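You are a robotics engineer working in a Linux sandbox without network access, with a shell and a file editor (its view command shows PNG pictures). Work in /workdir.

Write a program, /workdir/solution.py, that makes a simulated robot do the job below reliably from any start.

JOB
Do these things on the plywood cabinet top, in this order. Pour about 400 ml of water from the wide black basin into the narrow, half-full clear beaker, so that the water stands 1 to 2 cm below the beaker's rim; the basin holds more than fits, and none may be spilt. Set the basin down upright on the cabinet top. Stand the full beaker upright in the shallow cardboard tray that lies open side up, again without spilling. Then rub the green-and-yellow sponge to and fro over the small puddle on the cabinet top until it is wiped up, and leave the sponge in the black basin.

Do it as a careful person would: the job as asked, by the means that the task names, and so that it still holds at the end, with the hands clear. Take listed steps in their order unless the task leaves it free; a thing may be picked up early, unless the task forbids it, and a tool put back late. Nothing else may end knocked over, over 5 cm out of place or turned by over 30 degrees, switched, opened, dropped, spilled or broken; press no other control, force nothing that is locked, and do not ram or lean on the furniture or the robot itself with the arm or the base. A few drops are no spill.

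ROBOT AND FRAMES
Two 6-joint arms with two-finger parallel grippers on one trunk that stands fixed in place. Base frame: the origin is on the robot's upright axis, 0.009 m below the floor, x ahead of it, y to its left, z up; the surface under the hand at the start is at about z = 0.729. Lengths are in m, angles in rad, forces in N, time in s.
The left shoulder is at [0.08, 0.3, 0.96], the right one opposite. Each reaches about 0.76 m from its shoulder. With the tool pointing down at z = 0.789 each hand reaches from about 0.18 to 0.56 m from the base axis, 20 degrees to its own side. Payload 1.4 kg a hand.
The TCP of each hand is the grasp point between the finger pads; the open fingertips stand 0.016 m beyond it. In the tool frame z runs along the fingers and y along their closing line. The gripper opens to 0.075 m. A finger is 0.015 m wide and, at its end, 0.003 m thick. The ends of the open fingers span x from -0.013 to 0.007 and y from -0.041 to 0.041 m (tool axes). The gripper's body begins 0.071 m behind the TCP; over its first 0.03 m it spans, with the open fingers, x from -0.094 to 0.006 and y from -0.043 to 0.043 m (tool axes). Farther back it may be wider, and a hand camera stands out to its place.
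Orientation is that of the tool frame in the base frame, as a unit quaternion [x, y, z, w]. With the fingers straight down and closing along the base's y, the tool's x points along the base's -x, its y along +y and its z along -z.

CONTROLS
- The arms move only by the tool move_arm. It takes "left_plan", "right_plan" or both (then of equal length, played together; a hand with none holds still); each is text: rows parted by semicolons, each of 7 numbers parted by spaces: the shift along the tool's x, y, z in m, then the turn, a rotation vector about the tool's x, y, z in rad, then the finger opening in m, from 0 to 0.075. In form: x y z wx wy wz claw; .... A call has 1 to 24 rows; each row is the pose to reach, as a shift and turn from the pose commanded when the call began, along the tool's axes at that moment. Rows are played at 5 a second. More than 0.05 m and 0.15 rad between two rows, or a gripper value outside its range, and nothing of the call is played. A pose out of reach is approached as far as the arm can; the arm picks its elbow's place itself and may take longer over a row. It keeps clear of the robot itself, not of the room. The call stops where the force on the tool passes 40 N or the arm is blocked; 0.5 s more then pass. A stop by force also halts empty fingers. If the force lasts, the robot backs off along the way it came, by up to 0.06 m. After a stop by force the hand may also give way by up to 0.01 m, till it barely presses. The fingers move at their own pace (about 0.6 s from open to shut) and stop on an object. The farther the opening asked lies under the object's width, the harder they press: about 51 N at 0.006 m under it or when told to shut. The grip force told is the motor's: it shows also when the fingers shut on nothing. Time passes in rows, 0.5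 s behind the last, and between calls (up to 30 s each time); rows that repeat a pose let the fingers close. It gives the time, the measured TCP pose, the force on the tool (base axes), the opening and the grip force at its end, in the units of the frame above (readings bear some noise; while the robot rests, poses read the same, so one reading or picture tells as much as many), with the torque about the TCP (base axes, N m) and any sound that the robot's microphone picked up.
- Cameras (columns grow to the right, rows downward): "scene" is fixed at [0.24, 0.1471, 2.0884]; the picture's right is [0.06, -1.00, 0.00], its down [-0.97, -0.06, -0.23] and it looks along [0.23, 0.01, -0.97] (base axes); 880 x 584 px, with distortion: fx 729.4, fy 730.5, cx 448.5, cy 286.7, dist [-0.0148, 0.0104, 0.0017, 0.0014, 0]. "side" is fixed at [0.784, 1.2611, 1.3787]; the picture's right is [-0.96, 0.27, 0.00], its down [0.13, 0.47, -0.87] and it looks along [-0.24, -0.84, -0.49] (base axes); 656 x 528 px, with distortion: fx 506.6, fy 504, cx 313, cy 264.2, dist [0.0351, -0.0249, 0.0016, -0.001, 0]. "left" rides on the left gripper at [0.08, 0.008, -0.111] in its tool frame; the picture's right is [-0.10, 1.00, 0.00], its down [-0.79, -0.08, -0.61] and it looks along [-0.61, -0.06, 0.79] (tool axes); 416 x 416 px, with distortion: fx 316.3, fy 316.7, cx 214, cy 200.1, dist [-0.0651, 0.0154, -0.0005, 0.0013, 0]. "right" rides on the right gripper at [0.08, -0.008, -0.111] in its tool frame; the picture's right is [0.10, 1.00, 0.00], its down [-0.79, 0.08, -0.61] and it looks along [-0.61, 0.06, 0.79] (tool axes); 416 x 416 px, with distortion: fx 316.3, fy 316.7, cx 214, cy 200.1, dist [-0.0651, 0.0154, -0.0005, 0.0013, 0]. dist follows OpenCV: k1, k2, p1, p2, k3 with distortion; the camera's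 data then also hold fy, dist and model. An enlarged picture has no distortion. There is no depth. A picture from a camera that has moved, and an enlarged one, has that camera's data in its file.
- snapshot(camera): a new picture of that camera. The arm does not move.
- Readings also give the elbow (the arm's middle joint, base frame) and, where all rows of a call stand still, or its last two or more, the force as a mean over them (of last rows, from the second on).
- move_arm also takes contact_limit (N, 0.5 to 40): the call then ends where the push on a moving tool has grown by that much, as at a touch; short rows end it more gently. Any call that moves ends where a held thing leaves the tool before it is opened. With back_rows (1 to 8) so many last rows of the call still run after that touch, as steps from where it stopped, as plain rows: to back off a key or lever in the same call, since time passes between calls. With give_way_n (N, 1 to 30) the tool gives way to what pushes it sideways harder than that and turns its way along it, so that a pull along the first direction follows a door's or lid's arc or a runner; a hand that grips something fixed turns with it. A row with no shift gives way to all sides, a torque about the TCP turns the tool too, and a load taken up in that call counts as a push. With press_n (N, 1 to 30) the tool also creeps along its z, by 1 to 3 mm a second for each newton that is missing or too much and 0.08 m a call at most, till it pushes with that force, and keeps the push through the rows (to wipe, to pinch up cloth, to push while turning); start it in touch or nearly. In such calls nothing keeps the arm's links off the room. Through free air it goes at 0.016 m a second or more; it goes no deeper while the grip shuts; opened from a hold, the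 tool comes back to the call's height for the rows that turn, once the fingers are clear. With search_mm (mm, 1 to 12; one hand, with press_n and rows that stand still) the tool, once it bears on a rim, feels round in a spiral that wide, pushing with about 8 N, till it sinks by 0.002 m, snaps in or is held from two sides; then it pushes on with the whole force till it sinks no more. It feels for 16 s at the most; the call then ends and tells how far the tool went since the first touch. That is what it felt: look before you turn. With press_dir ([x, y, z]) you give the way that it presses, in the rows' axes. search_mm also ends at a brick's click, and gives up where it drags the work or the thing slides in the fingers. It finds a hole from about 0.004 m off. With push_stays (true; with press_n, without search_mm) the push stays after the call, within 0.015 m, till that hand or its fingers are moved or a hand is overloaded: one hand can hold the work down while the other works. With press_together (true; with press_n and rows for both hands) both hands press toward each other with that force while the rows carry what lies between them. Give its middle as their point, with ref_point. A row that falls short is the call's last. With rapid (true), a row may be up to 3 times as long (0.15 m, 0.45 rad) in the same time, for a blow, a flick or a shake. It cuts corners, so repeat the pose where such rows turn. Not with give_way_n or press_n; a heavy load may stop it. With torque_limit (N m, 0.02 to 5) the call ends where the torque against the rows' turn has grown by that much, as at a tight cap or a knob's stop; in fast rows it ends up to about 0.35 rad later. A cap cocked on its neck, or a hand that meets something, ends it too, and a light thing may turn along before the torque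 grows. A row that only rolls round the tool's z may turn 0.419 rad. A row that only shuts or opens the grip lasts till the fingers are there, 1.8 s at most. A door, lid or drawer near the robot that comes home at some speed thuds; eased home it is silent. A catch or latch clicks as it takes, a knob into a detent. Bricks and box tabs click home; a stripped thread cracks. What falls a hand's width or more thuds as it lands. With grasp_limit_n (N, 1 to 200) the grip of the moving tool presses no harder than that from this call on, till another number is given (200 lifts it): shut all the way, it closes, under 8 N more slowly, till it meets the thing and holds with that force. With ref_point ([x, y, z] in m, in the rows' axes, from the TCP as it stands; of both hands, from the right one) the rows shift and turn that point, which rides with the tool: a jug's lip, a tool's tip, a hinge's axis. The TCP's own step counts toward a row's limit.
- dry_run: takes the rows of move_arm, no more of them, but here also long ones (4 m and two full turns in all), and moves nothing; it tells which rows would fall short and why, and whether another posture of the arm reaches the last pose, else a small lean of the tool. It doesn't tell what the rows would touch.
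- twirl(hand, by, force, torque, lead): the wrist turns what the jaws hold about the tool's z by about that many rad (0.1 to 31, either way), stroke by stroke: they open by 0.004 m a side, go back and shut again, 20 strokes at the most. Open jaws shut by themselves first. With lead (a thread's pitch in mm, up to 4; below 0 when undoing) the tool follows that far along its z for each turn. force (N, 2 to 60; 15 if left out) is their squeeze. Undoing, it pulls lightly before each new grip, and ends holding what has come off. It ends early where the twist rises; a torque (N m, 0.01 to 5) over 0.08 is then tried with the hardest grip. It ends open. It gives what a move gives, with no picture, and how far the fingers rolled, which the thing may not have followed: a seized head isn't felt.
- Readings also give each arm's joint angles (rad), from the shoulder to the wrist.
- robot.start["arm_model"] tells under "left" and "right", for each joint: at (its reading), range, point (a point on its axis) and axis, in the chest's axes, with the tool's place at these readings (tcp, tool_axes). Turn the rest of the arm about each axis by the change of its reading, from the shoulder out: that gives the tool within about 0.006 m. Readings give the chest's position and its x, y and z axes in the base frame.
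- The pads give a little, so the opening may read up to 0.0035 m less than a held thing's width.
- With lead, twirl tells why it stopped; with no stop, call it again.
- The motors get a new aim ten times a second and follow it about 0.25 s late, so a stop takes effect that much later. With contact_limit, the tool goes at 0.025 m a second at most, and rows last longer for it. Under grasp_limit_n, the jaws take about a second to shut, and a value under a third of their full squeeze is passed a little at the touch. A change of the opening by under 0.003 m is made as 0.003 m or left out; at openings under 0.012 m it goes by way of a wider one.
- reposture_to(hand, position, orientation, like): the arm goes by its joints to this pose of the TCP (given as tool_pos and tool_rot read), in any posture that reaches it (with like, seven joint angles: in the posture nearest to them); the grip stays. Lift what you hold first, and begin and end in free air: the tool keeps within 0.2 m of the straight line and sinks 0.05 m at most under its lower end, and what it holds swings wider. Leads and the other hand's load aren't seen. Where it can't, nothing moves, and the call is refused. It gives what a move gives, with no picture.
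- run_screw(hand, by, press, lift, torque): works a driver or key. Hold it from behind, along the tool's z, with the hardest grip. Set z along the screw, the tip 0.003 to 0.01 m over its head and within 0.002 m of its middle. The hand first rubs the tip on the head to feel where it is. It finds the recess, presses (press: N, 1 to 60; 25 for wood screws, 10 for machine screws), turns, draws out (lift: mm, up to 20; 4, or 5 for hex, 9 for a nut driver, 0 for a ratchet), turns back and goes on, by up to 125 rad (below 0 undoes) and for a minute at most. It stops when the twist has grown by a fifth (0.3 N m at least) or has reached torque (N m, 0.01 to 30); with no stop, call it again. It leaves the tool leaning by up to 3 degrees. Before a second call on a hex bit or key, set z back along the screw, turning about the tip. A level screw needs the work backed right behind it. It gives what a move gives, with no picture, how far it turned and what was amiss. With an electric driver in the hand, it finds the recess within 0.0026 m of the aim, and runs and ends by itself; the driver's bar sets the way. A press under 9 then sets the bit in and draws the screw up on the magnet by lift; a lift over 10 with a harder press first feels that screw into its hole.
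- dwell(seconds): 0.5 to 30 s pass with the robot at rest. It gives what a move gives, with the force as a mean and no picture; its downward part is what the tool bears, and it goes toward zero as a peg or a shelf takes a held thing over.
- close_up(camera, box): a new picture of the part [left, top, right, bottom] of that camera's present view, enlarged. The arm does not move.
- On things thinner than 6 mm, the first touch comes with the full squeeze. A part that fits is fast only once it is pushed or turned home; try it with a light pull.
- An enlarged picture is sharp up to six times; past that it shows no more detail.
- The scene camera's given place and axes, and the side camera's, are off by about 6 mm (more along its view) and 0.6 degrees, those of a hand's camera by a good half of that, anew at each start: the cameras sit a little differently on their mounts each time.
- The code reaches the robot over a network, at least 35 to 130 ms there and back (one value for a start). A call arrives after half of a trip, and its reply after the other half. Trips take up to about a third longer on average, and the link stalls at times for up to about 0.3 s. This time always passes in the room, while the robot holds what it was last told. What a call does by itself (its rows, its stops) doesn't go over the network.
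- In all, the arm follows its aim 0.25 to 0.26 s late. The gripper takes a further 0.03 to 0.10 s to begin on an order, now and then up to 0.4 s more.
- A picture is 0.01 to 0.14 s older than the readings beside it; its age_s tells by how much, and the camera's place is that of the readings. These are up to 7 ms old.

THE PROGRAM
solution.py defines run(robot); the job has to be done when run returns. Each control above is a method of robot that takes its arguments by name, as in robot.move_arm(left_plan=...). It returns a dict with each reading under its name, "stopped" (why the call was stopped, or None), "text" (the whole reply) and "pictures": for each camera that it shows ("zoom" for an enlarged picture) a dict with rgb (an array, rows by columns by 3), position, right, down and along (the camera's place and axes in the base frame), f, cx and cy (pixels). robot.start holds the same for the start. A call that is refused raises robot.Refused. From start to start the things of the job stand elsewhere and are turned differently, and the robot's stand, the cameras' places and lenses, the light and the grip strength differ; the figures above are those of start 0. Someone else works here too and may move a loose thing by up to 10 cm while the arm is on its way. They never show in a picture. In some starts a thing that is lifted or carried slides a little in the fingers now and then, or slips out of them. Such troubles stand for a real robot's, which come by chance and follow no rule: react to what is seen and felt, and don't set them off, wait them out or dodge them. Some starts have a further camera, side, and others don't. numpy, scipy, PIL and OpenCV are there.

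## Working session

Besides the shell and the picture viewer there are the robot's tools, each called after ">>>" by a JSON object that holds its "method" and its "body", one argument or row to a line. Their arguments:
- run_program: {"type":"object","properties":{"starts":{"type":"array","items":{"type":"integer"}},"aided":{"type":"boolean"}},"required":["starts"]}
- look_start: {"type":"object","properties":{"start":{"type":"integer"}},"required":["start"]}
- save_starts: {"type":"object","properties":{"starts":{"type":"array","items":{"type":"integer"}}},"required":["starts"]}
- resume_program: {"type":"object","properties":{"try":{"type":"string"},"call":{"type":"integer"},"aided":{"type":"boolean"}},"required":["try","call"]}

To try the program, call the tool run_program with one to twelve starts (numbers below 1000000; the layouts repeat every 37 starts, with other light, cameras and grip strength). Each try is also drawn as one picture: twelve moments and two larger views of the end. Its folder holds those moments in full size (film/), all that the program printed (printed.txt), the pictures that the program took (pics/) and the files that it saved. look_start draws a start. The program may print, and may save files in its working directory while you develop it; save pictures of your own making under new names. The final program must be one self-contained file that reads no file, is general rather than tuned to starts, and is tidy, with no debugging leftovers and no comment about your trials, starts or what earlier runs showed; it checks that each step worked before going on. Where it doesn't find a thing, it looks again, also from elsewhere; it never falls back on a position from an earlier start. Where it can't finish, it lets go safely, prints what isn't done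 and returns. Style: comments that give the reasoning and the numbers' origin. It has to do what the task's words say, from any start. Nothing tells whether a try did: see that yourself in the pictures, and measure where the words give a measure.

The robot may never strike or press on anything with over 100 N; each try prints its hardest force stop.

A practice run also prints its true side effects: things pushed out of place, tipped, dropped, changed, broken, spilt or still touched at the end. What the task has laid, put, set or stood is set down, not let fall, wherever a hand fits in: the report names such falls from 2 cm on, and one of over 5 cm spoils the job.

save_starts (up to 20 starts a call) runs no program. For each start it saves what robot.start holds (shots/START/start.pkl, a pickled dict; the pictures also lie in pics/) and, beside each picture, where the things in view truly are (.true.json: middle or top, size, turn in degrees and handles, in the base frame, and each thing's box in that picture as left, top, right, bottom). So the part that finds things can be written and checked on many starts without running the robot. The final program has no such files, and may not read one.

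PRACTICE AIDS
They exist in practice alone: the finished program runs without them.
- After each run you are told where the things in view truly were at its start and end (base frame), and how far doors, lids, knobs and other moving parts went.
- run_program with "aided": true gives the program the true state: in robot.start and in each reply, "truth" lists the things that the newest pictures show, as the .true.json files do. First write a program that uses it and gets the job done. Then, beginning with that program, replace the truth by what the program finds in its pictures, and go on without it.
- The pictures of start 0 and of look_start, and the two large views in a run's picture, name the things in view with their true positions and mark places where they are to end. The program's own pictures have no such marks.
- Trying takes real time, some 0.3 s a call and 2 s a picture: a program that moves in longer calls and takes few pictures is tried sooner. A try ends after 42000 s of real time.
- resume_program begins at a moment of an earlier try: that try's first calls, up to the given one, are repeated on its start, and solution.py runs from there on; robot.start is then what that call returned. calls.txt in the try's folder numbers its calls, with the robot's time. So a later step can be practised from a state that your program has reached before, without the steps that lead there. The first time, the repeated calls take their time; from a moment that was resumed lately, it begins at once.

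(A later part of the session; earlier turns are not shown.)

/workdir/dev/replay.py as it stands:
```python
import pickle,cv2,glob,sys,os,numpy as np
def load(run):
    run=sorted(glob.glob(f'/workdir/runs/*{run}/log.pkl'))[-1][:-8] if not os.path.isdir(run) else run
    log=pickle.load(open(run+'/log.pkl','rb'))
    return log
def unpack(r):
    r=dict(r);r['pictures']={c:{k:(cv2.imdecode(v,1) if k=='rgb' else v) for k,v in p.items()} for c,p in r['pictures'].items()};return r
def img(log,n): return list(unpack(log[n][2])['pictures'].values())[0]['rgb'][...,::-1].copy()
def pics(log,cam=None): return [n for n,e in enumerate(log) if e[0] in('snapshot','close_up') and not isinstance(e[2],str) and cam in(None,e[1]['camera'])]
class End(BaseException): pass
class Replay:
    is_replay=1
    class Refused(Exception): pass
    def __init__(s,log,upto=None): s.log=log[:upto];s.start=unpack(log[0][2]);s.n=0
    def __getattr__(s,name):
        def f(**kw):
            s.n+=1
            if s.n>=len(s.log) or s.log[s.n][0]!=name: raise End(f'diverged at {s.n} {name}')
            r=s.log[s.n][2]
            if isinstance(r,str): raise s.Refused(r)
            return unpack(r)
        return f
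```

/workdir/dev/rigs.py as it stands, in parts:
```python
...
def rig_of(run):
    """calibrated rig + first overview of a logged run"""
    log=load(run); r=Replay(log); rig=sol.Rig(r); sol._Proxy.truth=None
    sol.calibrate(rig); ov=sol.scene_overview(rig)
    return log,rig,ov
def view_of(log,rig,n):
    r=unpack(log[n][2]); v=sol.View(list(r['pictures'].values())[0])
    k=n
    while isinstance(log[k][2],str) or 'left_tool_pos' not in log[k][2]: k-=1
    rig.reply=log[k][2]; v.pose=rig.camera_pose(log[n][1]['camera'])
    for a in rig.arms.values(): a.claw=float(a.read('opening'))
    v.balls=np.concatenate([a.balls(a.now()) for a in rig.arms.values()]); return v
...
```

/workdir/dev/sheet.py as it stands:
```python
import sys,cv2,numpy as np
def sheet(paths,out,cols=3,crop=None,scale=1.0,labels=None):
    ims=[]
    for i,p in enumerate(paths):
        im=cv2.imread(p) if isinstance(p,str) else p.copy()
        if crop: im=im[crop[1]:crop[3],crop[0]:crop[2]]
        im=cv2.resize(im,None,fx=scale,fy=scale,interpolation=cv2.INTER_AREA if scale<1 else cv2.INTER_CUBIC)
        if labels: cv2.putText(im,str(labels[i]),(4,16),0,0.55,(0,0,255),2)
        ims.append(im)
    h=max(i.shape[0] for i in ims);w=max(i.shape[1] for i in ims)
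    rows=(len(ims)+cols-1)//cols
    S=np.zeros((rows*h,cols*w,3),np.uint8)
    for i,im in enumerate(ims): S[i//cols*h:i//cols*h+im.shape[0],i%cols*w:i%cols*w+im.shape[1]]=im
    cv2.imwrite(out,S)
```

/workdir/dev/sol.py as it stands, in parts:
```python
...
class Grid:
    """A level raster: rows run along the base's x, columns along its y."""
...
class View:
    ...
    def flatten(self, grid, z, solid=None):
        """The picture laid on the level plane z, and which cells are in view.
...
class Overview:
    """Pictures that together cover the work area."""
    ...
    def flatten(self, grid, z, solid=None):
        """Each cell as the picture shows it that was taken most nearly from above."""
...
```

View /tmp/v.png

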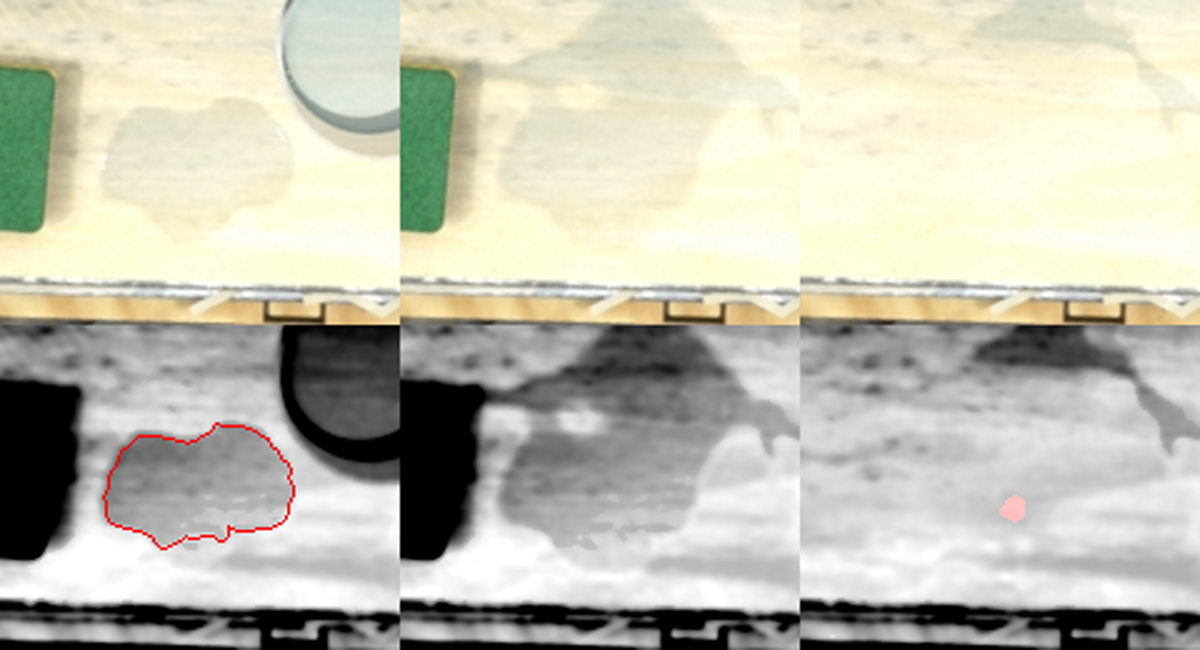

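```bash
cd /workdir/dev; cat drips.py; cat > v_seq.py <<'E'
from rigs import *
from sol import *
import io,contextlib
d=sys.argv[1]
with contextlib.redirect_stdout(io.StringIO()): log,rig,ov=rig_of(d)
sc=[n for n in pics(log,'scene')];groups=[n for n in sc if n-1 not in sc and all(n+k in sc for k in range(6))];print(groups)
g=Grid([.28,-.15],[.68,.3],.0012)
ims=[np.uint8(Overview(rig.top,[view_of(log,rig,n+k) for k in range(4)]).flatten(g,rig.top)[0])[::-1,::-1,::-1] for n in groups[:8]]
ims=[np.uint8(255*(i/255.)**3) for i in ims]+[ims[0]*0]*8
cv2.imwrite('/tmp/v.png',np.vstack([np.hstack(ims[:4]),np.hstack(ims[4:8])]))
E
python3 v_seq.py 026_start58
```

```text
# drips.py run... : the top round the beaker's first place: change against the start, after the pour and after it went to the tray
from rigs import *
from sol import *
from sheet import sheet
import re
ims=[];labs=[]
for run in sys.argv[1:]:
    log=load(run);t=open(sorted(glob.glob(f'/workdir/runs/*{run}/say.txt'))[-1]).read()
    ms=[(int(m[1]),np.array(m[2].split(),float)) for m in re.finditer(r'\[(\d+) \d+s\] found beaker \[(.*?)\]',t)]
    b=ms[0][1];g=Grid.around(b,.15,.00125);here=[n for n,p in ms if norm(p-b)<.03];gone=[n for n,p in ms if norm(p-b)>.12]
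    def at(n):
        out=np.zeros(g.xy.shape[:2]+(3,))
        for k in [k for k in pics(log,'scene') if k<=n][-6:-2]:
            v=View(list(unpack(log[k][2])['pictures'].values())[0]);im,s=v.flatten(g,.72);out[s]=im[s]
        return np.log(blur(out,1)+10)
    a=at(here[0])
    for n in (here[1:2] if os.environ.get('BOTH') else [])+gone[:1]:
        d=at(n)-a;d-=np.median(d,(0,1));ims.append(np.uint8(np.clip(128+600*d,0,255)[::-1,::-1,::-1]).copy());labs.append(f'{run} {n}')
sheet(ims,'sh0.png',6,None,1,labs)
[35, 110, 136, 170, 202, 216, 230, 245]
```

View /tmp/v.png

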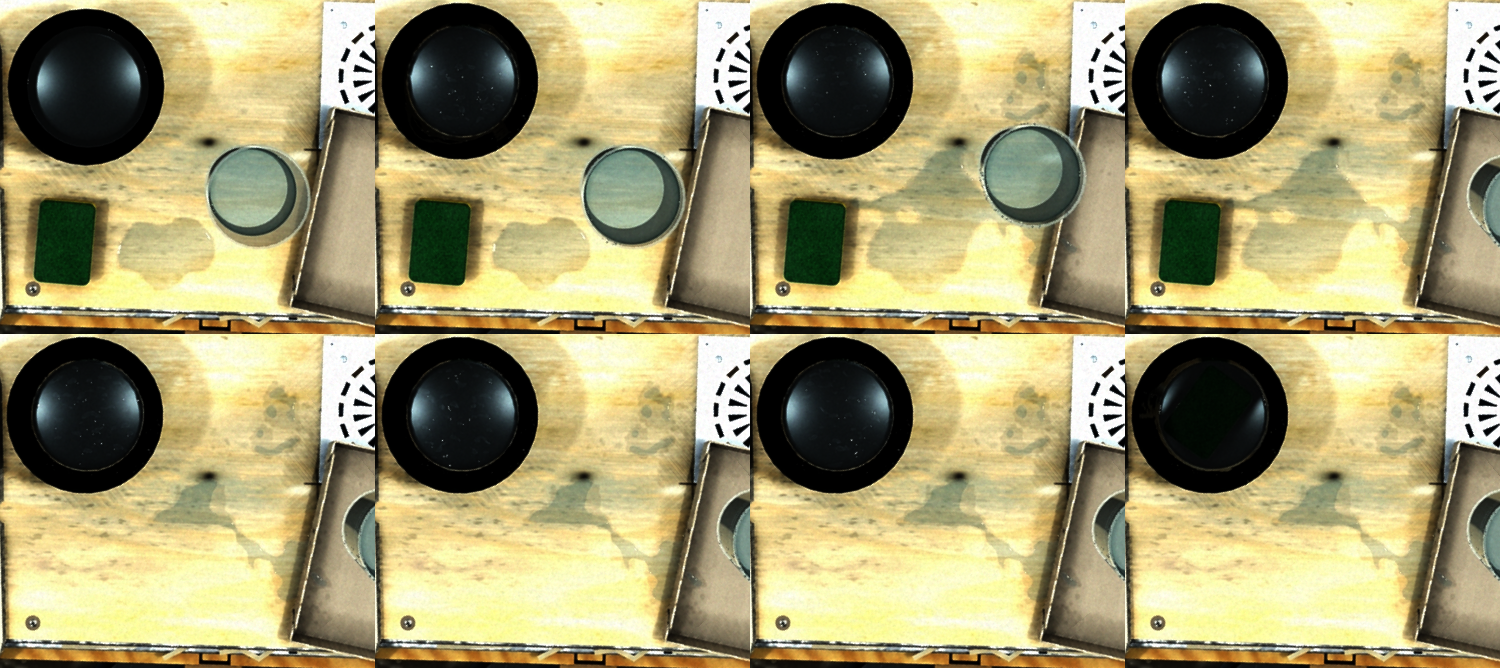

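```bash
cd /workdir/dev; cat final.py; python3 final.py; grep -n '.\{101,\}' ../solution.py; grep -n "DBG\|open(\|truth" ../solution.py; wc ../solution.py; python3 -m pyflakes ../solution.py 2>&1 | head
```

```text
import glob,re,ast
s='\n\n\n'.join(open(f).read().strip('\n') for f in sorted(glob.glob('/workdir/dev/src/*.py')))+'\n'
s=re.sub(r'^ *DBG\(.*\n','',s,flags=re.M)
t=ast.parse(s)
open('/workdir/solution.py','w').write(s)
names=re.findall(r'[A-Za-z_]\w*',re.sub(r'""".*?"""|#.*?\n','',s,flags=re.S))
from collections import Counter
c=Counter(names)
defs=[n.name for n in ast.walk(t) if isinstance(n,(ast.FunctionDef,ast.ClassDef))]+[n.id for n in ast.walk(t) if isinstance(n,ast.Name) and isinstance(n.ctx,ast.Store)]
print('unused',[d for d in set(defs) if c[d]<2], s.count('\n'),'lines')
for fn in ast.walk(t):
    if isinstance(fn,ast.FunctionDef):
        st={n.id for n in ast.walk(fn) if isinstance(n,ast.Name) and isinstance(n.ctx,ast.Store)}|{a.arg for a in fn.args.args}
        ld={n.id for n in ast.walk(fn) if isinstance(n,ast.Name) and isinstance(n.ctx,ast.Load)}
        if st-ld-{'_','self'}: print(fn.name,st-ld)
unused ['run'] 1715 lines
 1715  9788 81568 ../solution.py
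python3.13: No module named pyflakes
```

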